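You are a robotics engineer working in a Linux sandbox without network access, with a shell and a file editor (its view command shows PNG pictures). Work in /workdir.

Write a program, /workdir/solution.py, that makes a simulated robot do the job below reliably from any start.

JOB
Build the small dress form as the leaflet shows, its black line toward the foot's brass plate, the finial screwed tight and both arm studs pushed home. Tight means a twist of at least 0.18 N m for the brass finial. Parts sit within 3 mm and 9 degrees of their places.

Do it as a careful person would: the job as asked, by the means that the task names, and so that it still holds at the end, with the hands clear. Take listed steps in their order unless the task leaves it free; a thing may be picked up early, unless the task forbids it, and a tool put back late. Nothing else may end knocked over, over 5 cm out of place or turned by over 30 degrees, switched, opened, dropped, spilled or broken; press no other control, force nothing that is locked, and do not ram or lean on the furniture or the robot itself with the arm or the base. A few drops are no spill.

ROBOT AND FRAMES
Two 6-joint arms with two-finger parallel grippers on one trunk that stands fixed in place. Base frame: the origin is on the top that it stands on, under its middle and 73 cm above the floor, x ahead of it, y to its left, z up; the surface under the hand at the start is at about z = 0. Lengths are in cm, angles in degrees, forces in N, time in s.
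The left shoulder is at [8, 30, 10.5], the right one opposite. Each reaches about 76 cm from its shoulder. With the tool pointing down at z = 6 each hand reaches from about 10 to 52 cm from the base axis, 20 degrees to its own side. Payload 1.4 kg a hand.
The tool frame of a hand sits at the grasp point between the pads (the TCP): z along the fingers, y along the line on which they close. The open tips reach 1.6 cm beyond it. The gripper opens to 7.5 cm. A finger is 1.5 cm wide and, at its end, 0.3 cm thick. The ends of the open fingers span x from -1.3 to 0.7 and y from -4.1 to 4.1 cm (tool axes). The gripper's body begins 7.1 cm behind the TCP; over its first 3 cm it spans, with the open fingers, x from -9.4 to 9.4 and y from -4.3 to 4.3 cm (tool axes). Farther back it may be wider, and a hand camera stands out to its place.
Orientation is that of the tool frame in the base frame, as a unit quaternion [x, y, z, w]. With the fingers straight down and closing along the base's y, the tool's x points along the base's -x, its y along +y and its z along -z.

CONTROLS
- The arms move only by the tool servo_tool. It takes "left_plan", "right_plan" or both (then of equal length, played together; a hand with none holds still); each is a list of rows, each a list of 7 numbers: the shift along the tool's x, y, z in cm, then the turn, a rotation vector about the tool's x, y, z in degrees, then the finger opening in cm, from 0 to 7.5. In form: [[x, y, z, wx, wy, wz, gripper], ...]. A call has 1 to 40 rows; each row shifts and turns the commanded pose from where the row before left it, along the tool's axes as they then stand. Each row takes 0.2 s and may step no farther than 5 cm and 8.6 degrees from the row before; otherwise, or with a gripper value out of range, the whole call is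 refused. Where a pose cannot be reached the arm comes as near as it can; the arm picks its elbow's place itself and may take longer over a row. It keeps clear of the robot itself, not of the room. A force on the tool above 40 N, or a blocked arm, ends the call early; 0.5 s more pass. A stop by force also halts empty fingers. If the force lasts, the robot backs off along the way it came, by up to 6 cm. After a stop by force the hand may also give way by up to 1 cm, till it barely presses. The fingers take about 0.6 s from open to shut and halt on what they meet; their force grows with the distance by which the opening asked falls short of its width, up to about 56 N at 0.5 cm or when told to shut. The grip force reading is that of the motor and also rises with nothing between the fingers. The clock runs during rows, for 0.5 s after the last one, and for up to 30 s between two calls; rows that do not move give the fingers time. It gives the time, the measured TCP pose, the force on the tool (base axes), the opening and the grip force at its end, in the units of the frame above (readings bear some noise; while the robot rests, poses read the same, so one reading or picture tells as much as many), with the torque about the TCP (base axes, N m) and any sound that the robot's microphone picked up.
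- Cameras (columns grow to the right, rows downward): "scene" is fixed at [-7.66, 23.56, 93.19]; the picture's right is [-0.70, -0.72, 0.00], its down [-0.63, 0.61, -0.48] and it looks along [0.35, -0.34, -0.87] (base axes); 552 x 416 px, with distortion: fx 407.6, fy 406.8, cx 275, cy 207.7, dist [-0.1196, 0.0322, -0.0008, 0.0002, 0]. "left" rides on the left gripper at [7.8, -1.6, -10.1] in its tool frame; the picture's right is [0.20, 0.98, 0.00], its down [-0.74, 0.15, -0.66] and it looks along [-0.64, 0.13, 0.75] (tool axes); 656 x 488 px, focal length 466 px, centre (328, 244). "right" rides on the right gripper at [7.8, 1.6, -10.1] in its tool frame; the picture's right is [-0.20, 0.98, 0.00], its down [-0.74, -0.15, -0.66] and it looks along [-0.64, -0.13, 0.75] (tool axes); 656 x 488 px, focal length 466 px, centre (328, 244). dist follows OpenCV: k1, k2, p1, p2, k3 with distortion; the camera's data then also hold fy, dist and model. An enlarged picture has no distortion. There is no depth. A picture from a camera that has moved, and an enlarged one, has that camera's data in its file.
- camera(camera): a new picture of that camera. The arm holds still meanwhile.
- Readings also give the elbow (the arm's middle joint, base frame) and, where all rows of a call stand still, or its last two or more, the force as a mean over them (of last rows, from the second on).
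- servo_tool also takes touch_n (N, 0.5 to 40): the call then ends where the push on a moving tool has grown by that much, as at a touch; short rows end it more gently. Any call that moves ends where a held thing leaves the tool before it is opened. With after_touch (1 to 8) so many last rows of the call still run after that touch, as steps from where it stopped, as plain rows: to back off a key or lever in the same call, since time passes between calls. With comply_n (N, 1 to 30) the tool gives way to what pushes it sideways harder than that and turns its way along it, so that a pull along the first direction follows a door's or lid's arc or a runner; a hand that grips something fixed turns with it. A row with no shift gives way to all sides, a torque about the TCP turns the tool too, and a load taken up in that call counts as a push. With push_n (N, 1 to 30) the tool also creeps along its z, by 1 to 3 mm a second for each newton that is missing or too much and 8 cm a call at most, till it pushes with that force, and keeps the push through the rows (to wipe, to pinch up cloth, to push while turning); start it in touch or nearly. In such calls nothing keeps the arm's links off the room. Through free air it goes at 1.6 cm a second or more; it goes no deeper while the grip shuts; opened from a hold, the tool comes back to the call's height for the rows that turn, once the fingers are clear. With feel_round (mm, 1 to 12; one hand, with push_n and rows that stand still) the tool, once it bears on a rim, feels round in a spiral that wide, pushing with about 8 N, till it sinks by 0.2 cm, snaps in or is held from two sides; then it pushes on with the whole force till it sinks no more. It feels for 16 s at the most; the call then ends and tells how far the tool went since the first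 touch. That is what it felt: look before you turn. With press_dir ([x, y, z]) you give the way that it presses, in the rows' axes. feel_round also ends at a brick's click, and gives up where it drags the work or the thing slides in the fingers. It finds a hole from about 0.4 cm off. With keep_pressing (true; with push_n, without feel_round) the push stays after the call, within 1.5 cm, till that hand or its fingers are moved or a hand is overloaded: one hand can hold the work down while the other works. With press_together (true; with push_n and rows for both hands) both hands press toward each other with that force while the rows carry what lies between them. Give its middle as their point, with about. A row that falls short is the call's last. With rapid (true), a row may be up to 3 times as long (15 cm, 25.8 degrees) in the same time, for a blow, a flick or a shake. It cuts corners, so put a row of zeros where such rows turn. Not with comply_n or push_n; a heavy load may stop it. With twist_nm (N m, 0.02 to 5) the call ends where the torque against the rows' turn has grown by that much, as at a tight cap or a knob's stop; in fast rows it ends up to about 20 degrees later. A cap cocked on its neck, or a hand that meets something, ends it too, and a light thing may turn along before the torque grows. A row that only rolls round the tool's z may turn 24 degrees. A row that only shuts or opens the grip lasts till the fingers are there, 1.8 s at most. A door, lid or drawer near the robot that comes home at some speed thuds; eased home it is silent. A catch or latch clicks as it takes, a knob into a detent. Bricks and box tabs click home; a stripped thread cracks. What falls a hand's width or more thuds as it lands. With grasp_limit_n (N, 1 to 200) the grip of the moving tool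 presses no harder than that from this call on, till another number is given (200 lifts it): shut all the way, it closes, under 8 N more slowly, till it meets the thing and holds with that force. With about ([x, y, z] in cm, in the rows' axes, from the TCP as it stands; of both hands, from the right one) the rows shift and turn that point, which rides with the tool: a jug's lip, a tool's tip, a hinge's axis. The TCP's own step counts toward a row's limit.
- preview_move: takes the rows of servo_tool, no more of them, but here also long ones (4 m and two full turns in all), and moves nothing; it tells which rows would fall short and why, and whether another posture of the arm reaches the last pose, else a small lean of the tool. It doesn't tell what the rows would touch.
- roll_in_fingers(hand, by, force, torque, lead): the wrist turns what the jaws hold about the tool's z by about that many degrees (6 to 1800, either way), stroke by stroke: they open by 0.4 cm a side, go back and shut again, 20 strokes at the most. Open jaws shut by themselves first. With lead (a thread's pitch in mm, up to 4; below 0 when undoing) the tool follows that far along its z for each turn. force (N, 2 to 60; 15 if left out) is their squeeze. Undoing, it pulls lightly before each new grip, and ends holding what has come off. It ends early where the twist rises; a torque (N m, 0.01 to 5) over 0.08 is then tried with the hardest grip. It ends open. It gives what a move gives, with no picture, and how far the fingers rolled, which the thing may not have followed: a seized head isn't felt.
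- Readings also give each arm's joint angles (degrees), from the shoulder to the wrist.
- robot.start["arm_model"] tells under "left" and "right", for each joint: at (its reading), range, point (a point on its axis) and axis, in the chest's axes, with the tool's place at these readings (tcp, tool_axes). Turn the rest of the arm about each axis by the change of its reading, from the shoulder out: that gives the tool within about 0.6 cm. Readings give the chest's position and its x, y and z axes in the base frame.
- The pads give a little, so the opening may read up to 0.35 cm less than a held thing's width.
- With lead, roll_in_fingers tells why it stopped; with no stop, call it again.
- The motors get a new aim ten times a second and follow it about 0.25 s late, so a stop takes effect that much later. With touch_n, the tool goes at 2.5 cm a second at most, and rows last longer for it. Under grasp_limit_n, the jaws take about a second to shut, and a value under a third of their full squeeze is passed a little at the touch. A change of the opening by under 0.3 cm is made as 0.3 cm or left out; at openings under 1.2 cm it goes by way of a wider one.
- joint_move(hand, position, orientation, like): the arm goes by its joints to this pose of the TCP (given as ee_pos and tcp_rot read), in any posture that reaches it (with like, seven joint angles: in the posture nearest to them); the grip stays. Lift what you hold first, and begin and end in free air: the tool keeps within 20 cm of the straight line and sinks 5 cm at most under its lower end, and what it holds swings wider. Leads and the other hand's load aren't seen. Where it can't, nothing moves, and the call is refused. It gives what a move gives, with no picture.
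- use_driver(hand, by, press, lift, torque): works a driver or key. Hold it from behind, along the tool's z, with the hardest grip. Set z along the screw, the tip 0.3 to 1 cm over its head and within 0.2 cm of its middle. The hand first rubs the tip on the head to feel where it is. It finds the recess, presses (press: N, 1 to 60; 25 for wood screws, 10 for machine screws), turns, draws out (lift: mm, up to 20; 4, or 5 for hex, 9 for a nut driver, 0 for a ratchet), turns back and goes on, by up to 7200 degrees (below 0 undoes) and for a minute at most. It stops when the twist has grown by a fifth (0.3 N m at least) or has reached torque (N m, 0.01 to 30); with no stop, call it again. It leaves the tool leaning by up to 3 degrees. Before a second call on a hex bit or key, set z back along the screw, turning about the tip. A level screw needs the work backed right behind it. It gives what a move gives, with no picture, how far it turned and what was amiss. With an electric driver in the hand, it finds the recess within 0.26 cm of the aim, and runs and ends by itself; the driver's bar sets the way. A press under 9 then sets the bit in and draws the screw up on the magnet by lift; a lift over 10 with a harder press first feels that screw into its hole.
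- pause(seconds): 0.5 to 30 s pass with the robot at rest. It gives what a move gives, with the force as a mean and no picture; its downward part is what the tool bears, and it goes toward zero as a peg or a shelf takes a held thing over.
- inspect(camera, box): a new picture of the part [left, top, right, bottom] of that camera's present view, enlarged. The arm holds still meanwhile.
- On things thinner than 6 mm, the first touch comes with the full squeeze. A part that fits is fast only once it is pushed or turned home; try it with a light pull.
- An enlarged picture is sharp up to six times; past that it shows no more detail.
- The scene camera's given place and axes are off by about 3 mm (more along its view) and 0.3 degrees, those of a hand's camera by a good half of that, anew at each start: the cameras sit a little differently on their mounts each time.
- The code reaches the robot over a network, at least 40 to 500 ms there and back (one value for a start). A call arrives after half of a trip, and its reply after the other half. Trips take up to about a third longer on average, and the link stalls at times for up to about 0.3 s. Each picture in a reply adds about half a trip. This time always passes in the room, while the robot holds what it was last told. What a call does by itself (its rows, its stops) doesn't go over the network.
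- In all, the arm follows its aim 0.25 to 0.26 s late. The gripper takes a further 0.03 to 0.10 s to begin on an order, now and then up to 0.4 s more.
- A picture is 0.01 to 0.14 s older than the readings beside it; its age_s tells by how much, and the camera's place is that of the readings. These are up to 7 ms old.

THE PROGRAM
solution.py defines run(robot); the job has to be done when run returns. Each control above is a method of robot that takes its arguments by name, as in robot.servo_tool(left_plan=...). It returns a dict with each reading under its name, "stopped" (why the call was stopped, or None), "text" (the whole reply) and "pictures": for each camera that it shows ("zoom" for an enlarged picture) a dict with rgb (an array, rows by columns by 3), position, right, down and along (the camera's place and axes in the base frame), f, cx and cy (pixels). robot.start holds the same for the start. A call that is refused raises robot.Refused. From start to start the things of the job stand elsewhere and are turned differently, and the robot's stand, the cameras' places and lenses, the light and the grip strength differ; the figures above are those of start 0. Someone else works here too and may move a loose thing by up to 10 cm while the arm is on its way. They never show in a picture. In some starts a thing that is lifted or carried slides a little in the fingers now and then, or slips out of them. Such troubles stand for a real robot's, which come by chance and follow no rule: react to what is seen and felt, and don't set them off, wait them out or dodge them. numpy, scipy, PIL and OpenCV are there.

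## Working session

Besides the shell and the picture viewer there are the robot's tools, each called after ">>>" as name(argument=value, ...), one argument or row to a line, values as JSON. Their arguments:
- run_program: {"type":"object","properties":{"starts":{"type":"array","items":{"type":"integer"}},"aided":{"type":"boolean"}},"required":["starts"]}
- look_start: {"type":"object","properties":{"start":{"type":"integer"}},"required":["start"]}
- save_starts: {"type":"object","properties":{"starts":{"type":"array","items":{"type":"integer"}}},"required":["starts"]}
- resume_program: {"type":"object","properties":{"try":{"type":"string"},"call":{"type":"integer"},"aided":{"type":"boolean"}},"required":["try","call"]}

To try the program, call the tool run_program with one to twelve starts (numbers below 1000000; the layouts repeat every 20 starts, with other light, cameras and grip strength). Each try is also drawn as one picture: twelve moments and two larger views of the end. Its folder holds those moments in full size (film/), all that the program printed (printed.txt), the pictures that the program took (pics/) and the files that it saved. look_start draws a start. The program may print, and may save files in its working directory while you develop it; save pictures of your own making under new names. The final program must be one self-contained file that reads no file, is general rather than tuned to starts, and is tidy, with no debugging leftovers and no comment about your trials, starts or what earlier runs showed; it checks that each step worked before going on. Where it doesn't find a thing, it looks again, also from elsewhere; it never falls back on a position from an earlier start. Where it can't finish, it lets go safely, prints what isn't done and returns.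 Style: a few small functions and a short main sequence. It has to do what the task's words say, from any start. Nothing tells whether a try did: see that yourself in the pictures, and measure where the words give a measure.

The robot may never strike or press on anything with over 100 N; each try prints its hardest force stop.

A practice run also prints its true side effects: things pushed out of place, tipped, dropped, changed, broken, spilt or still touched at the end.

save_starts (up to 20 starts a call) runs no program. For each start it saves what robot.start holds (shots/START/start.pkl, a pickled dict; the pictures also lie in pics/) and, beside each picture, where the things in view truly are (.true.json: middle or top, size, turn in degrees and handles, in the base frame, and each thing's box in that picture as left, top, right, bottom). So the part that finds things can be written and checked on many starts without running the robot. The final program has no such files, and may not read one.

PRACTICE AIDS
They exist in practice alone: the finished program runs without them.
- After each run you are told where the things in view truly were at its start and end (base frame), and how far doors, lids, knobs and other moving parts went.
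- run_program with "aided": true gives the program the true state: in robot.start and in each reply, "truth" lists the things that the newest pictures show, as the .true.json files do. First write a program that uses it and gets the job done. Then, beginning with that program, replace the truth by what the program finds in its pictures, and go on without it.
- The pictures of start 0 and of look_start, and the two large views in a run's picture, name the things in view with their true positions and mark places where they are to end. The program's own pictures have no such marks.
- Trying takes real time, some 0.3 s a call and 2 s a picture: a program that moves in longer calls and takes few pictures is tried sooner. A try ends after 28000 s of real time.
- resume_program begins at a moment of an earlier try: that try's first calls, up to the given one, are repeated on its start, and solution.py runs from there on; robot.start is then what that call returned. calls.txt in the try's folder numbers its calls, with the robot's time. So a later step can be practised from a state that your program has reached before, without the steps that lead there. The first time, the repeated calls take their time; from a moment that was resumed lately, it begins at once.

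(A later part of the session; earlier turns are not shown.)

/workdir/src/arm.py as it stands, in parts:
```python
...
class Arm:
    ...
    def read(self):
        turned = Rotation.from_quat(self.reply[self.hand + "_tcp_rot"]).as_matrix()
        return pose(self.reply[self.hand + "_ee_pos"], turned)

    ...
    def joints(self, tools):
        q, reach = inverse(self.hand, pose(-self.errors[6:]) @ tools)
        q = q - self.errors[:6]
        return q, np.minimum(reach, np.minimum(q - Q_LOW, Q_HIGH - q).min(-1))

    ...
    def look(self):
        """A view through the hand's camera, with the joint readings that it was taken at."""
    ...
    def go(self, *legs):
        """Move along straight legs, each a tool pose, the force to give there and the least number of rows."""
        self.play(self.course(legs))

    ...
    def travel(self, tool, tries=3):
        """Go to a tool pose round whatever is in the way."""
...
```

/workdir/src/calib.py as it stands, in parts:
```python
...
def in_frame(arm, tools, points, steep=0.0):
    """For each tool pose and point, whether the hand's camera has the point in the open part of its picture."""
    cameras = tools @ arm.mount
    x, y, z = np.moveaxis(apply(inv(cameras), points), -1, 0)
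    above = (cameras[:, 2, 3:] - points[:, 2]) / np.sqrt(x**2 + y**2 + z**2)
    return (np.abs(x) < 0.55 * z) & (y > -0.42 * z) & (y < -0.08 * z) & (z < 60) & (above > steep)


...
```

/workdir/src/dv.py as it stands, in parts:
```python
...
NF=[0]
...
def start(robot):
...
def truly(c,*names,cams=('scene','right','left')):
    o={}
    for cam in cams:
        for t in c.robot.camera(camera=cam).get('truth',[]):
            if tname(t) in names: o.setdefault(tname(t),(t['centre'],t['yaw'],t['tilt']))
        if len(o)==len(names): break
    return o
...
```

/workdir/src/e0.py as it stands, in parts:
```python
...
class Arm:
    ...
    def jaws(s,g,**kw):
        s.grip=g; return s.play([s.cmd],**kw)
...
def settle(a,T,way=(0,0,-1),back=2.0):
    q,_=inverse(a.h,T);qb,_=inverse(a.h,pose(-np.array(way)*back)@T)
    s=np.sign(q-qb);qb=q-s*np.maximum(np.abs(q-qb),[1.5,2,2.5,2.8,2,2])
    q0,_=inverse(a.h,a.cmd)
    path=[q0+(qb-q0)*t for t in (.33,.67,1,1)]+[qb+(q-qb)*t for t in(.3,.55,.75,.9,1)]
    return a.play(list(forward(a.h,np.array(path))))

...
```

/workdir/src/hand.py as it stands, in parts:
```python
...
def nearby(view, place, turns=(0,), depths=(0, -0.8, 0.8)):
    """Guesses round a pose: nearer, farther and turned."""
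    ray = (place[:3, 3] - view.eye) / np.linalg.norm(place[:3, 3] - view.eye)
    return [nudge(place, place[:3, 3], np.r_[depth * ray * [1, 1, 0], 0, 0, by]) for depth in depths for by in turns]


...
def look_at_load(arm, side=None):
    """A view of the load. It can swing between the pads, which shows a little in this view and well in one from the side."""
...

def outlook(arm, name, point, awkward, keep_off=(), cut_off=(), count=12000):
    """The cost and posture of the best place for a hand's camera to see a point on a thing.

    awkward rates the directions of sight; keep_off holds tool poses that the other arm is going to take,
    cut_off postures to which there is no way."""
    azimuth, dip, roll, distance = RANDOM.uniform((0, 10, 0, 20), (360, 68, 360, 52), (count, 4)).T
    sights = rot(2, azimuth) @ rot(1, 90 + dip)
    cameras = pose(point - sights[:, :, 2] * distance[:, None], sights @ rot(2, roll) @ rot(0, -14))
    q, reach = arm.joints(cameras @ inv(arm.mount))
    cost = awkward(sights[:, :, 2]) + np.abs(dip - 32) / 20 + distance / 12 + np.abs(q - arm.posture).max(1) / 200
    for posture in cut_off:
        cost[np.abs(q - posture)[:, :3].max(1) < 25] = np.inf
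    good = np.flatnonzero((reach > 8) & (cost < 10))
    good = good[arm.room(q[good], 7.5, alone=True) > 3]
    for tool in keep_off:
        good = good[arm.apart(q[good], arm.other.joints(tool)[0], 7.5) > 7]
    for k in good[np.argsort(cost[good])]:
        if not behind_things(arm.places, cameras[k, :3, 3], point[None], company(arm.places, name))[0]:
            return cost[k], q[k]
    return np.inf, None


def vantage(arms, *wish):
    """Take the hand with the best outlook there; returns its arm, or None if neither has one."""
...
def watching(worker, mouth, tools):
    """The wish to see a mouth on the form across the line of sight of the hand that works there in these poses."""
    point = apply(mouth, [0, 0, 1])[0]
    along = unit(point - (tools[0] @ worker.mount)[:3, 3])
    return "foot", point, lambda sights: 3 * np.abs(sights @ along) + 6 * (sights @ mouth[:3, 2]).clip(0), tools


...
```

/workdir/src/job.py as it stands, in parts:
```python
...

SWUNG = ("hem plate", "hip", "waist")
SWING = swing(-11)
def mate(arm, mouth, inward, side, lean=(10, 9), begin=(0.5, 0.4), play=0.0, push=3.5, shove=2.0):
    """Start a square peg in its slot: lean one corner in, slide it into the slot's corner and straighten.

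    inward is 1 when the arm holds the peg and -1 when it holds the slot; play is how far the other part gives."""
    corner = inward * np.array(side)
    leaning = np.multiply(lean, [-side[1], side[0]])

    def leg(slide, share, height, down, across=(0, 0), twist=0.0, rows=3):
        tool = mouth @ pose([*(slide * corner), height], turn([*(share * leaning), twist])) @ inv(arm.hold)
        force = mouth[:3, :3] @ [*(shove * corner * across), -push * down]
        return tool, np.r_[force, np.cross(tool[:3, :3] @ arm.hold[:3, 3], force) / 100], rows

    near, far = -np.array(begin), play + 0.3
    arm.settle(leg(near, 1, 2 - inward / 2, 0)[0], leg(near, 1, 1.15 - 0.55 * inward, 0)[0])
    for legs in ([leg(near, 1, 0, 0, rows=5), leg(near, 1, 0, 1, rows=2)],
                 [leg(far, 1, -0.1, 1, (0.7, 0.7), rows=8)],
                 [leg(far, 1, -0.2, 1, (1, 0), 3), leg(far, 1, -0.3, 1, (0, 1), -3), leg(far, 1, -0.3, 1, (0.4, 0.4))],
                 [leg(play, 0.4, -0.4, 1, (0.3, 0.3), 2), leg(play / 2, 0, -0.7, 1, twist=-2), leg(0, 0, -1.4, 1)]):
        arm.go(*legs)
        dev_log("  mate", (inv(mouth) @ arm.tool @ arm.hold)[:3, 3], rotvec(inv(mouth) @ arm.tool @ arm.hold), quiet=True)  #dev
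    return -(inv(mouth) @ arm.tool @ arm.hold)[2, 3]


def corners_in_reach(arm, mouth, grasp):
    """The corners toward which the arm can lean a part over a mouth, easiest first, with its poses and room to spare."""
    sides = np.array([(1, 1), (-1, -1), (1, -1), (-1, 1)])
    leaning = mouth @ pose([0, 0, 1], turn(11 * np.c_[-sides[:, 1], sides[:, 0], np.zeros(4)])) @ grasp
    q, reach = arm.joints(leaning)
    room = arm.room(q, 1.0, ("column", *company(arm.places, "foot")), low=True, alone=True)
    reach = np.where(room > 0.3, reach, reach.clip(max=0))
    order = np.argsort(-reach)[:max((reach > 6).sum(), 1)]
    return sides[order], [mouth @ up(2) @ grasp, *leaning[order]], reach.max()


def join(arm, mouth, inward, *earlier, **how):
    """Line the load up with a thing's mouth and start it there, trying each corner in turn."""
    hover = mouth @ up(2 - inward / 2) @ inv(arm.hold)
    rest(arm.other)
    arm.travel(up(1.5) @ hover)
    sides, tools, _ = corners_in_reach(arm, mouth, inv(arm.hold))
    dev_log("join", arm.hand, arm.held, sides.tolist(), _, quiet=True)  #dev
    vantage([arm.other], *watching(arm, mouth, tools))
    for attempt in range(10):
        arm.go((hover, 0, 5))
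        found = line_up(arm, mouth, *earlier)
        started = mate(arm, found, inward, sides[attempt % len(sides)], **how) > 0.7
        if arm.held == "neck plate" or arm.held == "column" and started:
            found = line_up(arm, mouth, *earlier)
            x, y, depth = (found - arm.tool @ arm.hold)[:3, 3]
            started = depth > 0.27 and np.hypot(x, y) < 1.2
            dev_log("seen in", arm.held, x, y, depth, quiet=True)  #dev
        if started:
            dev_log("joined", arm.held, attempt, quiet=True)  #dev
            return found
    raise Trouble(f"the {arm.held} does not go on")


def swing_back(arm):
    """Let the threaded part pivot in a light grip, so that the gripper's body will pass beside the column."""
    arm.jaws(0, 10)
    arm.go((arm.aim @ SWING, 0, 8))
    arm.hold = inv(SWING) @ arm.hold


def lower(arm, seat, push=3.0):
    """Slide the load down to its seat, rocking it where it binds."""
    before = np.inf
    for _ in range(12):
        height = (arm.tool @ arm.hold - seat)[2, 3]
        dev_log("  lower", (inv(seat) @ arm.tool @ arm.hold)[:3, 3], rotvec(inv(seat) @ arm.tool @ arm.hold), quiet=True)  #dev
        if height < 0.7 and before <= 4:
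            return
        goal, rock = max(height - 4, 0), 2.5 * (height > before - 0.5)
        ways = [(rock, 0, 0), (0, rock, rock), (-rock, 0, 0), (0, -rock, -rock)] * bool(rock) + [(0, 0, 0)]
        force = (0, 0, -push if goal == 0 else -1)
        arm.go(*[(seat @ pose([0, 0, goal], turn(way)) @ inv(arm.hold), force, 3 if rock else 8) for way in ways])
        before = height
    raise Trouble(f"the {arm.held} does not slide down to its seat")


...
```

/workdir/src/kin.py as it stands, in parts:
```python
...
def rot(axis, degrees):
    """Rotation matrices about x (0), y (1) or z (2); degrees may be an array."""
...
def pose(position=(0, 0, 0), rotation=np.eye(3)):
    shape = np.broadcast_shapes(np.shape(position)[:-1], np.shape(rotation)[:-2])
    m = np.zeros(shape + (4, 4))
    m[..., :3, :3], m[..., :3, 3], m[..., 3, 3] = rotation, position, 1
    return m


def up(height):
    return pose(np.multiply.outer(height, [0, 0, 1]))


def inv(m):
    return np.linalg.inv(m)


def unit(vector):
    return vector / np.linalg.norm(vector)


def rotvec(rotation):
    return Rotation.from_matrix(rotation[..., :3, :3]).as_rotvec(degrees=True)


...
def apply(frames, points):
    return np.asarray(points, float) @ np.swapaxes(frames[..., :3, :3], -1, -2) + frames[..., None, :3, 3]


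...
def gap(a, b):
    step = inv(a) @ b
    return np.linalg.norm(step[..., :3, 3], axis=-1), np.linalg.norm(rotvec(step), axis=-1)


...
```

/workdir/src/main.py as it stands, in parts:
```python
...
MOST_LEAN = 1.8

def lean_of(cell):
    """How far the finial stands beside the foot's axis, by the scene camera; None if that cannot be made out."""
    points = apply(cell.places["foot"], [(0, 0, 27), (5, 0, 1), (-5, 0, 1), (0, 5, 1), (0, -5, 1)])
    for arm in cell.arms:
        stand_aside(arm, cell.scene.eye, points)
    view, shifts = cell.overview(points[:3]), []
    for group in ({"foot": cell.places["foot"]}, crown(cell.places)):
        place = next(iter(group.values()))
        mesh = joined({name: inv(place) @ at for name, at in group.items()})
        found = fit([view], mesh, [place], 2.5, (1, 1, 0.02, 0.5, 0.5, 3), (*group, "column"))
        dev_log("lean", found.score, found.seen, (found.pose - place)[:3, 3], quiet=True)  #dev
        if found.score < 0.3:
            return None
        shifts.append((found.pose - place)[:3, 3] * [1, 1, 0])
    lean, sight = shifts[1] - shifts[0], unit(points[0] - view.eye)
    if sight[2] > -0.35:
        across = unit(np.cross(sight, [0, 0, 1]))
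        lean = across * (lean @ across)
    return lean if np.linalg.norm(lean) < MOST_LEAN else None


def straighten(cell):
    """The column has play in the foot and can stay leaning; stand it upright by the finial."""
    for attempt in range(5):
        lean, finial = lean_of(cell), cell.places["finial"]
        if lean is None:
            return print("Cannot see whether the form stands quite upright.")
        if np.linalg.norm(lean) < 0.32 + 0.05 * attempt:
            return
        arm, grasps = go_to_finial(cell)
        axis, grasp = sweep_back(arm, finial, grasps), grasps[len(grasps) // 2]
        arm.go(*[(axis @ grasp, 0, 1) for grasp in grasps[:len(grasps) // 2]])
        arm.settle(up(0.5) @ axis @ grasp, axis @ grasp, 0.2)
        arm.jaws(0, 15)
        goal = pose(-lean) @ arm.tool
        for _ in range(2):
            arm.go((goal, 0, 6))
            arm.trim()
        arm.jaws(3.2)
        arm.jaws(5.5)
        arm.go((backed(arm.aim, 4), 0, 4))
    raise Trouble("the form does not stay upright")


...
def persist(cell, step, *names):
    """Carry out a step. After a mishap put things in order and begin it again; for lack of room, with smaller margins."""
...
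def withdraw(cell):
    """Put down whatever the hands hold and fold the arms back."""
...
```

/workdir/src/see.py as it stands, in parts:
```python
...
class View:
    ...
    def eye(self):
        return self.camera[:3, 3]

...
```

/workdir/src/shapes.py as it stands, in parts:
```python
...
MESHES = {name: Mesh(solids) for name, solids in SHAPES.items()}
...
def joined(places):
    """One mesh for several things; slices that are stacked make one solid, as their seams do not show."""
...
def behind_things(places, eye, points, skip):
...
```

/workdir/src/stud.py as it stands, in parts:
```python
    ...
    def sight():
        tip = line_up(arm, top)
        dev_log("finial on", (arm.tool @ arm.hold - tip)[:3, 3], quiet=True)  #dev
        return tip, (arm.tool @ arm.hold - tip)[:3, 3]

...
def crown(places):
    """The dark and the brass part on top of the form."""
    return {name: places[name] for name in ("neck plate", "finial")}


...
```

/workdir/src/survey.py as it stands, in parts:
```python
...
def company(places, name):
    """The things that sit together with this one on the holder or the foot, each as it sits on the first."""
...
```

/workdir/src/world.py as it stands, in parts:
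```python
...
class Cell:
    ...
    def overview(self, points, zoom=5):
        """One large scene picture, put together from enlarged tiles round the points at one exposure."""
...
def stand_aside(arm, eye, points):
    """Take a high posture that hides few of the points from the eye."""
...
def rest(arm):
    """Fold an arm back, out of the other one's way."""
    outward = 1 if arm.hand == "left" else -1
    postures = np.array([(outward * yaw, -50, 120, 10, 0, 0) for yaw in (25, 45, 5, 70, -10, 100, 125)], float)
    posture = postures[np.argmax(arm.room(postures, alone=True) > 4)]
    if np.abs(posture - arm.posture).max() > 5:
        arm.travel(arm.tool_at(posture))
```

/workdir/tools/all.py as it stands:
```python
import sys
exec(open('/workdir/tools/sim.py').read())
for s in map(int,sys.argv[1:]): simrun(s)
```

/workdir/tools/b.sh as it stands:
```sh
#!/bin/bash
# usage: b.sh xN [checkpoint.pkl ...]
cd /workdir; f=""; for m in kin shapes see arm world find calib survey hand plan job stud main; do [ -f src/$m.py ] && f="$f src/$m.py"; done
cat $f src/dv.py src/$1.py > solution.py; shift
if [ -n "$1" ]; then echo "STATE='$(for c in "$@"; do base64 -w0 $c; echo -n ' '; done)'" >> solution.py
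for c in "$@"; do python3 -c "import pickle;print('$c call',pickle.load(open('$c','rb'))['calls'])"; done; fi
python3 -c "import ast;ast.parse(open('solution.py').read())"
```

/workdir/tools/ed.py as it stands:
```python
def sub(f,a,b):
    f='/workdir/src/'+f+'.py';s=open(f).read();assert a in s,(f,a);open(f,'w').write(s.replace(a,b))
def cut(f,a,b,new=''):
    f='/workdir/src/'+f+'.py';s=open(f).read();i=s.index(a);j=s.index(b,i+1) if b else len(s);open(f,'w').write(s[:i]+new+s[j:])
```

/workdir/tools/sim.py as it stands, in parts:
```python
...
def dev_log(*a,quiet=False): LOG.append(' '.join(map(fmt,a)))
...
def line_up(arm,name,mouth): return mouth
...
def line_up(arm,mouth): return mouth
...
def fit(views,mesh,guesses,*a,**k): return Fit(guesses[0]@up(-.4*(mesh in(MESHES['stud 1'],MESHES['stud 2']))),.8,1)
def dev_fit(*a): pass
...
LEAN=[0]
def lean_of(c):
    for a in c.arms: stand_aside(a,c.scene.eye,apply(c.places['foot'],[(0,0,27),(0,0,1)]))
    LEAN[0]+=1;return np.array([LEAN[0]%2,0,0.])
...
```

```bash
cd /workdir && cat > /tmp/e1.py <<'E'
exec(open('tools/ed.py').read())
# --- column pivot
cut('job','''    near, far = -np.array(begin), play + 0.3''','''def corners_in_reach''','''    near, far = -np.array(begin), play + 0.3
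    arm.settle(leg(near, 1, 2 - inward / 2, 0)[0], leg(near, 1, 1.15 - 0.55 * inward, 0)[0])
    for legs in ([leg(near, 1, 0, 0, rows=5), leg(near, 1, 0, 1, rows=2)],
                 [leg(far, 1, -0.1, 1, (0.7, 0.7), rows=8)],
                 [leg(far, 1, -0.2, 1, (1, 0), 3), leg(far, 1, -0.3, 1, (0, 1), -3), leg(far, 1, -0.3, 1, (0.4, 0.4))]):
        arm.go(*legs)
        dev_log("  mate", (inv(mouth) @ arm.tool @ arm.hold)[:3, 3], rotvec(inv(mouth) @ arm.tool @ arm.hold), quiet=True)  #dev
    for _ in range(3):
        arm.go(leg(play, 0.4, -0.4, 1, (0.3, 0.3), 2), leg(play / 2, 0, -0.7, 1, twist=-2), leg(0, 0, -1.4, 1))
        dev_log("  mate", (inv(mouth) @ arm.tool @ arm.hold)[:3, 3], rotvec(inv(mouth) @ arm.tool @ arm.hold), quiet=True)  #dev
        started = (inv(mouth) @ arm.tool @ arm.hold)[2, 3] < -0.7
        if arm.held != "column" or not undo_swing(arm, 8 if started else 4) or started:
            break
    return started


def swing_back(arm, by):
    """Turn the hand round a load that is held fast elsewhere, which pivots in a light grip."""
    arm.jaws(0, 10)
    arm.go((arm.aim @ by, arm.force, 8))
    arm.hold = inv(by) @ arm.hold


def undo_swing(arm, least):
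    """Make good how far a load that stands on its end has swung between the pads; returns whether it had."""
    hold = arm.hold
    look_at_load(arm, arm.other.look())
    by, arm.hold = arm.hold @ inv(hold), hold
    if gap(by, np.eye(4))[1] < least:
        return False
    arm.hold = by @ hold
    swing_back(arm, by)
    arm.jaws(0)
    return True


''')
cut('job','''def swing_back(arm):
    """Let the threaded''','def lower(')
sub('job','''        swing_back(arm)
''','''        swing_back(arm, SWING)
''')
sub('job','''SWUNG = (''','''# The parts that sit so low that the hand has to swing back for its body to pass beside the column.
SWUNG = (''')
sub('job','''    inward is 1 when the arm holds the peg and -1 when it holds the slot; play is how far the other part gives."""''','''    inward is 1 when the arm holds the peg and -1 when it holds the slot; play is how far the other part gives.
    Returns whether the load has sunk in."""''')
sub('job','''        arm.go((hover, 0, 5))
        found = line_up(arm, mouth, *earlier)
        started = mate(arm, found, inward, sides[attempt % len(sides)], **how) > 0.7
''','''        arm.go((hover @ inv(arm.hold), 0, 5))
        found = line_up(arm, mouth, *earlier)
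        tried.append(min(corners_in_reach(arm, mouth, inv(arm.hold))[0].tolist(), key=tried.count))
        started = mate(arm, found, inward, tried[-1], **how)
''')
sub('job','''    hover = mouth @ up(2 - inward / 2) @ inv(arm.hold)
    rest(arm.other)
    arm.travel(up(1.5) @ hover)
    sides, tools, _ = corners_in_reach(arm, mouth, inv(arm.hold))
    dev_log("join", arm.hand, arm.held, sides.tolist(), _, quiet=True)  #dev
    vantage([arm.other], *watching(arm, mouth, tools))
    for attempt in range(10):''','''    hover, tried = mouth @ up(2 - inward / 2), []
    rest(arm.other)
    arm.travel(up(1.5) @ hover @ inv(arm.hold))
    vantage([arm.other], *watching(arm, mouth, corners_in_reach(arm, mouth, inv(arm.hold))[1]))
    dev_log("join", arm.hand, arm.held, quiet=True)  #dev
    for _ in range(10):''')
sub('job','''dev_log("joined", arm.held, attempt, quiet=True)''','''dev_log("joined", arm.held, tried, quiet=True)''')
# --- lean by hands
sub('hand','''def outlook(arm, name, point, awkward, keep_off=(), cut_off=(), count=12000):
    """The cost and posture of the best place for a hand's camera to see a point on a thing.
''','''def outlook(arm, name, points, awkward, keep_off=(), cut_off=(), count=12000):
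    """The cost and posture of the best place for a hand's camera to see one or more points on a thing.
''')
sub('hand','''    sights = rot(2, azimuth) @ rot(1, 90 + dip)
    cameras = pose(point - sights[:, :, 2] * distance[:, None], sights @ rot(2, roll) @ rot(0, -14))
    q, reach = arm.joints(cameras @ inv(arm.mount))
''','''    points, sights = np.atleast_2d(points), rot(2, azimuth) @ rot(1, 90 + dip)
    cameras = pose(points.mean(0) - sights[:, :, 2] * distance[:, None], sights @ rot(2, roll) @ rot(0, -14))
    tools = cameras @ inv(arm.mount)
    q, reach = arm.joints(tools)
''')
sub('hand','''    good = np.flatnonzero((reach > 8) & (cost < 10))
''','''    good = np.flatnonzero((reach > 8) & (cost < 10) & in_frame(arm, tools, points).all(1))
''')
sub('hand','''        if not behind_things(arm.places, cameras[k, :3, 3], point[None], company(arm.places, name))[0]:''','''        if not behind_things(arm.places, cameras[k, :3, 3], points, company(arm.places, name)).any():''')
cut('main','def lean_of(cell):','def straighten(','''def lean_in(view, places, doubt):
    """How far a view shows the finial beside the foot's axis, if it shows both; doubt is that of its camera's pose."""
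    view, foot, top = copy(view), places["foot"], places["neck plate"]
    base = fit([view], MESHES["foot"], nearby(view, foot), 2.5, (1, 1, doubt, 0.5 + doubt, 0.5 + doubt, 3), ("foot", "column"))
    view.camera = (foot @ inv(base.pose) if doubt > 0.1 else pose((foot - base.pose)[:3, 3])) @ view.camera
    mesh = joined({name: inv(top) @ at for name, at in crown(places).items()})
    found = fit([view], mesh, [top], 2.5, (1, 1, doubt, 0.5, 0.5, 3), (*crown(places), "column"))
    lean = (found.pose - top)[:3, 3] * [1, 1, 0]
    dev_fit(view, "neck plate", found, mesh, (*crown(places), "column"))  #dev
    dev_log("lean", NF[0], base.score, base.seen, found.score, found.seen, lean, rotvec(inv(foot) @ base.pose), quiet=True)  #dev
    if min(base.score, found.score) > 0.3 and min(base.seen, found.seen) > 0.35 and np.linalg.norm(lean) < MOST_LEAN + doubt:
        return lean


def lean_from_above(cell):
    points = apply(cell.places["foot"], [(0, 0, 27), (5, 0, 1), (-5, 0, 1), (0, 5, 1), (0, -5, 1)])
    if unit(cell.scene.eye - points[0])[2] > 0.35:
        for arm in cell.arms:
            stand_aside(arm, cell.scene.eye, points)
        return lean_in(cell.overview(points[:3]), cell.places, 0.02)


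def lean_from_sides(cell):
    """The lean by views of the hands' cameras from different sides, each trusted across its line of sight."""
    ends, ways, leans = apply(cell.places["foot"], [(0, 0, 28), (0, 0, -3)]), np.zeros((0, 3)), []
    for _ in range(5):
        arm = vantage(cell.arms, "foot", ends, lambda sights: 5 * np.square(np.cross(sights, [0, 0, 1]) @ ways.T).sum(1))
        view = arm and arm.look()
        lean = lean_in(view, cell.places, 1.0) if arm else None
        if lean is not None:
            ways = np.vstack([ways, unit(np.cross(ends[0] - view.eye, [0, 0, 1]))])
            leans.append(lean @ ways[-1])
            dev_log("across", ways[-1], leans[-1], quiet=True)  #dev
        if np.linalg.matrix_rank(ways.T @ ways, 0.45) == 2:
            break
    return np.linalg.pinv(ways, 0.3) @ leans if leans else None


''')
sub('main','''        lean, finial = lean_of(cell), cell.places["finial"]
        if lean is None:
''','''        lean, finial = lean_from_above(cell), cell.places["finial"]
        lean = lean_from_sides(cell) if lean is None else lean
        if lean is None:
''')
E
python3 /tmp/e1.py && sed -i 's/^def lean_of(c):/def lean_from_above(c):/' tools/sim.py && cat >> tools/sim.py <<'E'
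def undo_swing(arm,least): return False
E
cat > src/x24.py <<'E'

def run(robot):
    c=start(robot)
    def truth():
        o=truly(c,'foot','finial');return (np.array(o['finial'][0])-o['foot'][0])[:2] if len(o)==2 else None
    if len(c.done)>=16:
        for k in range(3): print('sides',lean_from_sides(c),'above',lean_from_above(c),truth())
        globals()['lean_from_above']=lambda c:None
        persist(c,straighten);print('end',truth());withdraw(c);return
    persist(c,set_column);print('column set',truly(c,'foot','column'));withdraw(c)
E
tools/b.sh x24 runs/054_start190/ck_17.pkl runs/054_start191/ck_took_column.pkl runs/054_start196/ck_took_column.pkl; timeout 550 python3 -u tools/all.py 11
```

```text
runs/054_start190/ck_17.pkl call 2790
runs/054_start191/ck_took_column.pkl call 206
runs/054_start196/ck_took_column.pkl call 222
11 ['site 6.63 [22.  0.] -84.00'] moves neck finial foot hip waist rib t 1520 cpu [4] 237
```

```bash
cd /workdir && grep -c "def undo_swing\|def lean_from_sides" solution.py && tail -c 300 solution.py | head -c 100
```

```text
2
pbnRzIGFsbG93IGEgdHVybiBhYm91dCB0aGUgdG9vbCdzIHogb2aUXZQoR0A0AAAAAAAAR8BrgAAAAAAAZYwOY2hlc3QgcG9zaXR
```

>>> resume_program(
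  try="054_start191",
  call=206,
  aided=true,
)

```text
start 191: the program crashed; ended at 512 s after 166 calls; force stops 0; side effects: fm column is still touched; picture: runs/055_start191/film.png
truly, at the start (base frame, cm): black foot middle [36.5, 17.0, 1.7], turned -89.0 degrees; column middle [47.1, -5.1, 13.5], turned -98.0 degrees; turned stem middle [26.7, -25.4, 1.9], turned -101.0 degrees; hem plate middle [22.4, 17.3, 0.4], turned 108.0 degrees; hip section middle [49.2, 52.7, 1.8], turned -162.0 degrees; waist section middle [48.0, -21.8, 1.6], turned 171.0 degrees; rib section middle [19.9, 35.6, 1.0], turned 61.0 degrees; bust section middle [33.9, 40.2, 1.3], turned -23.0 degrees; shoulder section middle [46.1, 41.7, 1.7], turned 97.0 degrees; neck section middle [23.5, -13.2, 0.9], turned 89.0 degrees; neck plate middle [25.9, -3.4, 0.4], turned -57.0 degrees; arm stud middle [40.6, -2.2, 4.0], turned 82.0 degrees; arm stud middle [40.1, -5.9, 4.0], turned 82.0 degrees; brass finial middle [23.7, 6.9, 1.4], turned -129.0 degrees; dress form leaflet middle [62.6, 19.4, 13.3], turned -90.0 degrees; parts holder middle [44.1, -4.6, 2.5], turned -98.0 degrees
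truly, at the end (base frame, cm): black foot middle [17.3, -4.4, 1.7], turned -108.0 degrees; column middle [20.1, -2.3, 24.7], turned -106.0 degrees; turned stem middle [26.7, -25.4, 1.9], turned -101.0 degrees; hem plate middle [22.4, 17.3, 0.4], turned 108.0 degrees; hip section middle [49.2, 52.7, 1.8], turned -162.0 degrees; waist section middle [48.0, -21.8, 1.6], turned 171.0 degrees; rib section middle [19.9, 35.6, 1.0], turned 61.0 degrees; bust section middle [33.9, 40.2, 1.3], turned -23.0 degrees; shoulder section middle [46.1, 41.7, 1.7], turned 97.0 degrees; neck plate middle [34.4, -19.9, 0.4], turned 79.0 degrees; arm stud middle [41.3, -1.6, 4.0], turned 137.0 degrees; arm stud middle [40.7, -5.3, 4.0], turned 13.0 degrees; brass finial middle [23.7, 6.9, 1.4], turned -129.0 degrees; parts holder middle [44.8, -4.1, 2.5], turned -100.0 degrees
TROUBLE 1 297 462.40 the right arm cannot reach along that line < set_column join mate go course
TROUBLE 2 309 474.10 the right arm does not reach there < set_column join travel
TROUBLE 3 319 479.60 the right arm does not reach there < set_column join travel
TROUBLE 4 329 485.60 the right arm does not reach there < set_column join travel
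TROUBLE 5 339 491.80 the right arm does not reach there < set_column join travel
TROUBLE 6 349 497.80 the right arm does not reach there < set_column join travel
TROUBLE 7 359 503.90 the right arm does not reach there < set_column join travel
TROUBLE 8 369 510.10 the right arm does not reach there < set_column join travel
Traceback (most recent call last):
  File "solution.py", line 2857, in run
    persist(c,set_column);print('column set',truly(c,'foot','column'));withdraw(c)
    ~~~~~~~^^^^^^^^^^^^^^
  File "solution.py", line 2710, in persist
    raise Trouble(str(trouble))
<run_path>.Trouble: the right arm does not reach there
```

```bash
cd /workdir && ls runs | tail -5 && wc -l runs/055_start191/log.txt && head -c 9000 runs/055_start191/log.txt
```

```text
054_start195
054_start196
054_start197
054_start198
055_start191
65 runs/055_start191/log.txt
vantage left foot 3.61 [-91.24 -60.99 158.25  20.56 -18.5  -81.53]
join right column
  tri 1 column 0.64 0.29 [ 0.21  0.45 -0.14  0.14 -0.34  0.74]
  tri 2 column 0.63 0.38 [ 0.42 -0.34 -0.54 -0.82  0.34  0.29]
  tri 3 column 0.64 0.36 [ 0.4  -0.32 -0.18 -0.81  0.34  0.26]
  tri 4 foot 0.00 0.00 [0. 0. 0. 0. 0. 0.]
  tri 5 foot 0.69 0.86 [-0.05  0.03 -0.02 -0.13  1.45  0.14]
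  tri 6 foot 0.74 0.10 [-0.07  0.15 -0.05 -2.2   0.36  0.43]
   settle 1.48 2.74
   settle 0.13 0.31
   settle 0.16 0.44
   settle 0.14 0.36
  mate [ 0.64 -0.51 -0.06] [-10.2   -8.94   0.12]
  mate [-0.34 -0.27 -0.19] [-10.82  -8.51   0.89]
  mate [-0.55  0.17 -0.3 ] [-10.04  -8.02  -0.12]
  mate [-0.82 -0.04 -0.33] [0.05 2.24 0.26]
swung column 12 True 0.48 [0.28]
swung column 12 False 0.64 [0.45]
  tri 7 column 0.62 0.32 [-0.06 -0.26  0.11  0.11 -0.68 -0.99]
  tri 8 column 0.57 0.38 [ 0.33 -0.34 -0.47 -1.07  0.22 -0.62]
  tri 9 column 0.58 0.36 [ 0.35 -0.34 -0.21 -1.07  0.23 -0.57]
  tri 10 foot 0.00 0.00 [0. 0. 0. 0. 0. 0.]
  tri 11 foot 0.68 0.85 [ 0.04  0.02 -0.09 -0.09  1.45  0.25]
  tri 12 foot 0.74 0.10 [-0.07  0.15 -0.05 -2.2   0.36  0.43]
   settle 0.05 0.41
  mate [ 0.5   0.23 -0.19] [ 9.76 -9.01  0.11]
  mate [-0.41 -0.07 -0.15] [10.48 -8.22 -0.09]
  mate [-0.64 -0.01 -0.15] [10.4  -7.98 -0.74]
  mate [-0.51 -0.01 -0.44] [0.1  2.22 0.5 ]
swung column 9 True 0.46 [0.28]
swung column 6 False 0.58 [0.47]
  tri 13 column 0.54 0.32 [ 0.04  0.1   0.05 -2.4   1.01  0.15]
  tri 14 column 0.47 0.39 [-0.14 -0.47 -0.33 -2.42  1.19 -1.2 ]
  tri 15 column 0.47 0.39 [ 0.5  -0.45 -0.25 -2.58  0.81 -0.67]
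  tri 16 foot 0.00 0.00 [0. 0. 0. 0. 0. 0.]
  tri 17 foot 0.70 0.85 [ 0.36  0.32 -0.19 -0.08  1.36  0.14]
  tri 18 foot 0.74 0.10 [-0.07  0.15 -0.05 -2.2   0.36  0.43]
   settle 0.09 0.64
  mate [ 0.47 -0.53  0.01] [-10.14  -8.79   0.55]
  mate [-0.45 -0.3  -0.13] [-10.54  -8.24   1.12]
  mate [-0.46  0.41 -0.38] [-9.64 -8.31 -0.41]
  mate [-0.44  0.29 -0.38] [ 0.29  1.33 -0.64]
swung column 12 True 0.45 [0.23]
swung column 12 False 0.57 [0.29]
  tri 19 column 0.56 0.35 [-0.03 -0.03  0.03  0.16  0.19 -0.45]
  tri 20 column 0.56 0.38 [ 0.16 -0.59 -0.48 -1.01 -0.21 -0.63]
  tri 21 column 0.56 0.37 [ 0.38 -0.36 -0.22 -0.99 -0.2  -0.54]
  tri 22 foot 0.00 0.00 [0. 0. 0. 0. 0. 0.]
  tri 23 foot 0.70 0.85 [ 0.29  0.26 -0.13 -0.07  1.31  0.18]
  tri 24 foot 0.74 0.10 [-0.07  0.15 -0.05 -2.2   0.36  0.43]
   settle 0.34 1.07
   settle 0.19 0.39
   settle 0.14 0.27
   settle 0.13 0.37
  mate [ 0.56 -0.57 -0.19] [-10.1   -9.59   0.22]
  mate [-0.2  -0.35 -0.31] [-10.27  -9.     1.52]
  mate [-0.26  0.42 -0.57] [-9.84 -9.36 -0.58]
TROUBLE 1 297 462.40 the right arm cannot reach along that line < set_column join mate go course
TROUBLE 2 309 474.10 the right arm does not reach there < set_column join travel
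TROUBLE 3 319 479.60 the right arm does not reach there < set_column join travel
TROUBLE 4 329 485.60 the right arm does not reach there < set_column join travel
TROUBLE 5 339 491.80 the right arm does not reach there < set_column join travel
TROUBLE 6 349 497.80 the right arm does not reach there < set_column join travel
TROUBLE 7 359 503.90 the right arm does not reach there < set_column join travel
TROUBLE 8 369 510.10 the right arm does not reach there < set_column join travel
```

```bash
cd /workdir && wc -l src/*.py && cat src/job.py
```

```text
   373 src/arm.py
    95 src/calib.py
    97 src/dv.py
   111 src/e0.py
   158 src/find.py
   361 src/hand.py
   215 src/job.py
   129 src/kin.py
   288 src/main.py
   234 src/plan.py
   173 src/see.py
   159 src/shapes.py
   332 src/stud.py
   160 src/survey.py
    73 src/world.py
     0 src/x0.py
    20 src/x1.py
    24 src/x10.py
    12 src/x11.py
    13 src/x12.py
     6 src/x13.py
    12 src/x14.py
    12 src/x15.py
    12 src/x16.py
    14 src/x17.py
    14 src/x18.py
     5 src/x19.py
     9 src/x2.py
    15 src/x20.py
    23 src/x21.py
    26 src/x22.py
    33 src/x23.py
    10 src/x24.py
    37 src/x3.py
    19 src/x4.py
    14 src/x5.py
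    27 src/x6.py
    31 src/x7.py
    33 src/x8.py
    16 src/x9.py
  3395 total


# ---------------------------------------------------------------- fitting parts together

# The parts that sit so low that the hand has to swing back for its body to pass beside the column.
SWUNG = ("hem plate", "hip", "waist")
SWING = swing(-11)


def mate(arm, mouth, inward, side, lean=(10, 9), begin=(0.5, 0.4), play=0.0, push=3.5, shove=2.0):
    """Start a square peg in its slot: lean one corner in, slide it into the slot's corner and straighten.

    inward is 1 when the arm holds the peg and -1 when it holds the slot; play is how far the other part gives.
    Returns whether the load has sunk in."""
    corner = inward * np.array(side)
    leaning = np.multiply(lean, [-side[1], side[0]])

    def leg(slide, share, height, down, across=(0, 0), twist=0.0, rows=3):
        tool = mouth @ pose([*(slide * corner), height], turn([*(share * leaning), twist])) @ inv(arm.hold)
        force = mouth[:3, :3] @ [*(shove * corner * across), -push * down]
        return tool, np.r_[force, np.cross(tool[:3, :3] @ arm.hold[:3, 3], force) / 100], rows

    near, far = -np.array(begin), play + 0.3
    arm.settle(leg(near, 1, 2 - inward / 2, 0)[0], leg(near, 1, 1.15 - 0.55 * inward, 0)[0])
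    for legs in ([leg(near, 1, 0, 0, rows=5), leg(near, 1, 0, 1, rows=2)],
                 [leg(far, 1, -0.1, 1, (0.7, 0.7), rows=8)],
                 [leg(far, 1, -0.2, 1, (1, 0), 3), leg(far, 1, -0.3, 1, (0, 1), -3), leg(far, 1, -0.3, 1, (0.4, 0.4))]):
        arm.go(*legs)
        dev_log("  mate", (inv(mouth) @ arm.tool @ arm.hold)[:3, 3], rotvec(inv(mouth) @ arm.tool @ arm.hold), quiet=True)  #dev
    for _ in range(3):
        arm.go(leg(play, 0.4, -0.4, 1, (0.3, 0.3), 2), leg(play / 2, 0, -0.7, 1, twist=-2), leg(0, 0, -1.4, 1))
        dev_log("  mate", (inv(mouth) @ arm.tool @ arm.hold)[:3, 3], rotvec(inv(mouth) @ arm.tool @ arm.hold), quiet=True)  #dev
        started = (inv(mouth) @ arm.tool @ arm.hold)[2, 3] < -0.7
        if arm.held != "column" or not undo_swing(arm, 8 if started else 4) or started:
            break
    return started


def swing_back(arm, by):
    """Turn the hand round a load that is held fast elsewhere, which pivots in a light grip."""
    arm.jaws(0, 10)
    arm.go((arm.aim @ by, arm.force, 8))
    arm.hold = inv(by) @ arm.hold


def undo_swing(arm, least):
    """Make good how far a load that stands on its end has swung between the pads; returns whether it had."""
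    hold = arm.hold
    look_at_load(arm, arm.other.look())
    by, arm.hold = arm.hold @ inv(hold), hold
    if gap(by, np.eye(4))[1] < least:
        return False
    arm.hold = by @ hold
    swing_back(arm, by)
    arm.jaws(0)
    return True


def corners_in_reach(arm, mouth, grasp):
    """The corners toward which the arm can lean a part over a mouth, easiest first, with its poses and room to spare."""
    sides = np.array([(1, 1), (-1, -1), (1, -1), (-1, 1)])
    leaning = mouth @ pose([0, 0, 1], turn(11 * np.c_[-sides[:, 1], sides[:, 0], np.zeros(4)])) @ grasp
    q, reach = arm.joints(leaning)
    room = arm.room(q, 1.0, ("column", *company(arm.places, "foot")), low=True, alone=True)
    reach = np.where(room > 0.3, reach, reach.clip(max=0))
    order = np.argsort(-reach)[:max((reach > 6).sum(), 1)]
    return sides[order], [mouth @ up(2) @ grasp, *leaning[order]], reach.max()


def join(arm, mouth, inward, *earlier, **how):
    """Line the load up with a thing's mouth and start it there, trying each corner in turn."""
    hover, tried = mouth @ up(2 - inward / 2), []
    rest(arm.other)
    arm.travel(up(1.5) @ hover @ inv(arm.hold))
    vantage([arm.other], *watching(arm, mouth, corners_in_reach(arm, mouth, inv(arm.hold))[1]))
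    dev_log("join", arm.hand, arm.held, quiet=True)  #dev
    for _ in range(10):
        arm.go((hover @ inv(arm.hold), 0, 5))
        found = line_up(arm, mouth, *earlier)
        tried.append(min(corners_in_reach(arm, mouth, inv(arm.hold))[0].tolist(), key=tried.count))
        started = mate(arm, found, inward, tried[-1], **how)
        if arm.held == "neck plate" or arm.held == "column" and started:
            found = line_up(arm, mouth, *earlier)
            x, y, depth = (found - arm.tool @ arm.hold)[:3, 3]
            started = depth > 0.27 and np.hypot(x, y) < 1.2
            dev_log("seen in", arm.held, x, y, depth, quiet=True)  #dev
        if started:
            dev_log("joined", arm.held, tried, quiet=True)  #dev
            return found
    raise Trouble(f"the {arm.held} does not go on")


def lower(arm, seat, push=3.0):
    """Slide the load down to its seat, rocking it where it binds."""
    before = np.inf
    for _ in range(12):
        height = (arm.tool @ arm.hold - seat)[2, 3]
        dev_log("  lower", (inv(seat) @ arm.tool @ arm.hold)[:3, 3], rotvec(inv(seat) @ arm.tool @ arm.hold), quiet=True)  #dev
        if height < 0.7 and before <= 4:
            return
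        goal, rock = max(height - 4, 0), 2.5 * (height > before - 0.5)
        ways = [(rock, 0, 0), (0, rock, rock), (-rock, 0, 0), (0, -rock, -rock)] * bool(rock) + [(0, 0, 0)]
        force = (0, 0, -push if goal == 0 else -1)
        arm.go(*[(seat @ pose([0, 0, goal], turn(way)) @ inv(arm.hold), force, 3 if rock else 8) for way in ways])
        before = height
    raise Trouble(f"the {arm.held} does not slide down to its seat")


def build_grips(cell, name, foot, thorough=True):
    """The grips with which an arm can put a part on the form; thorough also asks how well the other arm could watch."""
    if name == "column":
        slants = [(tilt, 0, height) for tilt, height in ((58, 4.6), (58, 7), (66, 6.5), (66, 9), (76, 9), (76, 12))]
        stages, opening = [1.4, 3.4, 9], 4.5
    else:
        slants = [(55, 0, 3.3) if name == "stem" else (45, 0.15 if "plate" in name else 0.3, None)]
        stages, opening = [SEATS[name], (SEATS[name] + 26) / 2, 26, 29.5], opening_for(name)
    grips, mouth = [], foot @ up(3.38 if name == "column" else 25.4)
    for arm in cell.arms:
        for rank, (tilt, behind, height) in enumerate(slants):
            grasps = np.array([grasp_of(name, heading, tilt, 0, behind, height) for heading in headings_of(name)])
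            tools = foot @ up(np.array(stages)) @ grasps[:, None]
            if name in SWUNG:
                tools[:, :2] = tools[:, :2] @ SWING
            tools = np.concatenate([tools, backed(tools[:, :1], 4)], 1)
            costs = strain(arm, tools, opening, (name, *company(cell.places, "foot")))
            if name in ROUND:
                costs[costs.argsort()[1:]] = np.inf
            for grasp, cost in zip(grasps[costs < np.inf], costs[costs < np.inf]):
                _, leaning, spare = corners_in_reach(arm, mouth, grasp)
                watched = outlook(arm.other, *watching(arm, mouth, leaning))[0] if thorough else 0
                cost += max(1 - spare / 20, 0) + np.clip(watched - 4, 0, 6) / 2
                grips.append(Grip(arm, grasp, opening, 2 * cost + rank / 2))
    return grips


def fetch(cell, name, grips=None):
    """Take a part with a grip for building, after handing it over the table to where that is possible."""
    for arm in cell.arms:
        if arm.held == name:
            return arm
    turns, grips = symmetries(name), grips or build_grips(cell, name, cell.places["foot"])
    if not grips:
        raise OutOfReach(f"no arm can put the {name} on the form")

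    def costs(spots):
        places = (spots[:, None] @ turns).reshape(-1, 4, 4)
        return np.array([grip_cost(grip, name, places).reshape(len(spots), -1) for grip in grips])

    if "holder" in company(cell.places, name):
        present(cell, name, table_grips(cell, name) if name in STUDS else grips)
    for _ in range(2):
        sure = name not in LINED or find_line(cell, name)
        bring(cell, name, lambda spots: costs(spots).min((0, 2)))
        if sure:
            break
    else:
        raise Trouble(f"cannot make out the black line of the {name}")
    here = costs(cell.places[name][None])[:, 0]
    grip, by = np.unravel_index(here.argmin(), here.shape)
    cell.places[name] = cell.places[name] @ turns[by]
    take(grips[grip], name)
    checkpoint(cell, "took " + name)  #dev
    return grips[grip].arm


def seat_load(arm, seat, opening):
    """Lower the load to its seat and let go; take hold again if the camera shows it hanging above."""
    name, place = arm.held, arm.places["foot"] @ up(SEATS[arm.held])
    for _ in range(3):
        lower(arm, seat)
        let_go(arm, opening, place)
        arm.go((backed(arm.aim, 4), 0, 5))
        view = arm.look()
        found = fit([view], MESHES[name], [seat], 1.5, (0.25, 0.25, 0.6, 1.5, 1.5, 3), (name,))
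        dev_fit(view, name, found)  #dev
        dev_log("seated", NF[0], name, found.score, (found.pose - seat)[:3, 3], quiet=True)  #dev
        if found.score < 0.45 or (found.pose - seat)[2, 3] < 0.8:
            return
        arm.go((backed(arm.aim, -4), 0, 5))
        arm.places[name] = found.pose
        shut_on(arm, name)
    raise Trouble(f"the {name} does not stay on its seat")


def look_ahead(arm, mouth):
    """Yields a view of a mouth from a little way back, as it is out of the picture from right above."""
    tool = mouth @ inv(arm.hold)
    across = tool[:3, 1]
    tools = np.array([nudge(tool, mouth[:3, 3], np.r_[np.cross([0, 0, back], across), 13 * across]) for back in (8, 10, 6)])
    rest(arm.other)
    for tool in tools[arm.fits(tools)][:1]:
        arm.travel(tool)
        yield arm.look()


def set_column(cell):
    if "column" in company(cell.places, "foot"):
        return
    arm, mouth = fetch(cell, "column"), cell.places["foot"] @ up(3.38)
    mouth = join(arm, mouth, 1, *look_ahead(arm, mouth))
    seat_load(arm, pose(mouth[:3, 3], rot(2, heading_of(mouth))) @ up(SEATS["column"] - 3.38), 4.5)


def thread(cell, name):
    if name in company(cell.places, "foot"):
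        return
    arm, foot = fetch(cell, name), cell.places["foot"]
    begin = (0.35, 0.3) if name in ROUND else (0.3, 0.12)
    mouth = join(arm, foot @ up(25.4), -1, lean=(9, 7), begin=begin, play=1.2, push=3, shove=1.2)
    seat = pose([*foot[:2, 3], mouth[2, 3] - 25.4 + SEATS[name]], foot[:3, :3])
    rest(arm.other)
    if name in SWUNG:
        lower(arm, up(21 - SEATS[name]) @ seat, 0)
        swing_back(arm, SWING)
    seat_load(arm, seat, opening_for(name))
```

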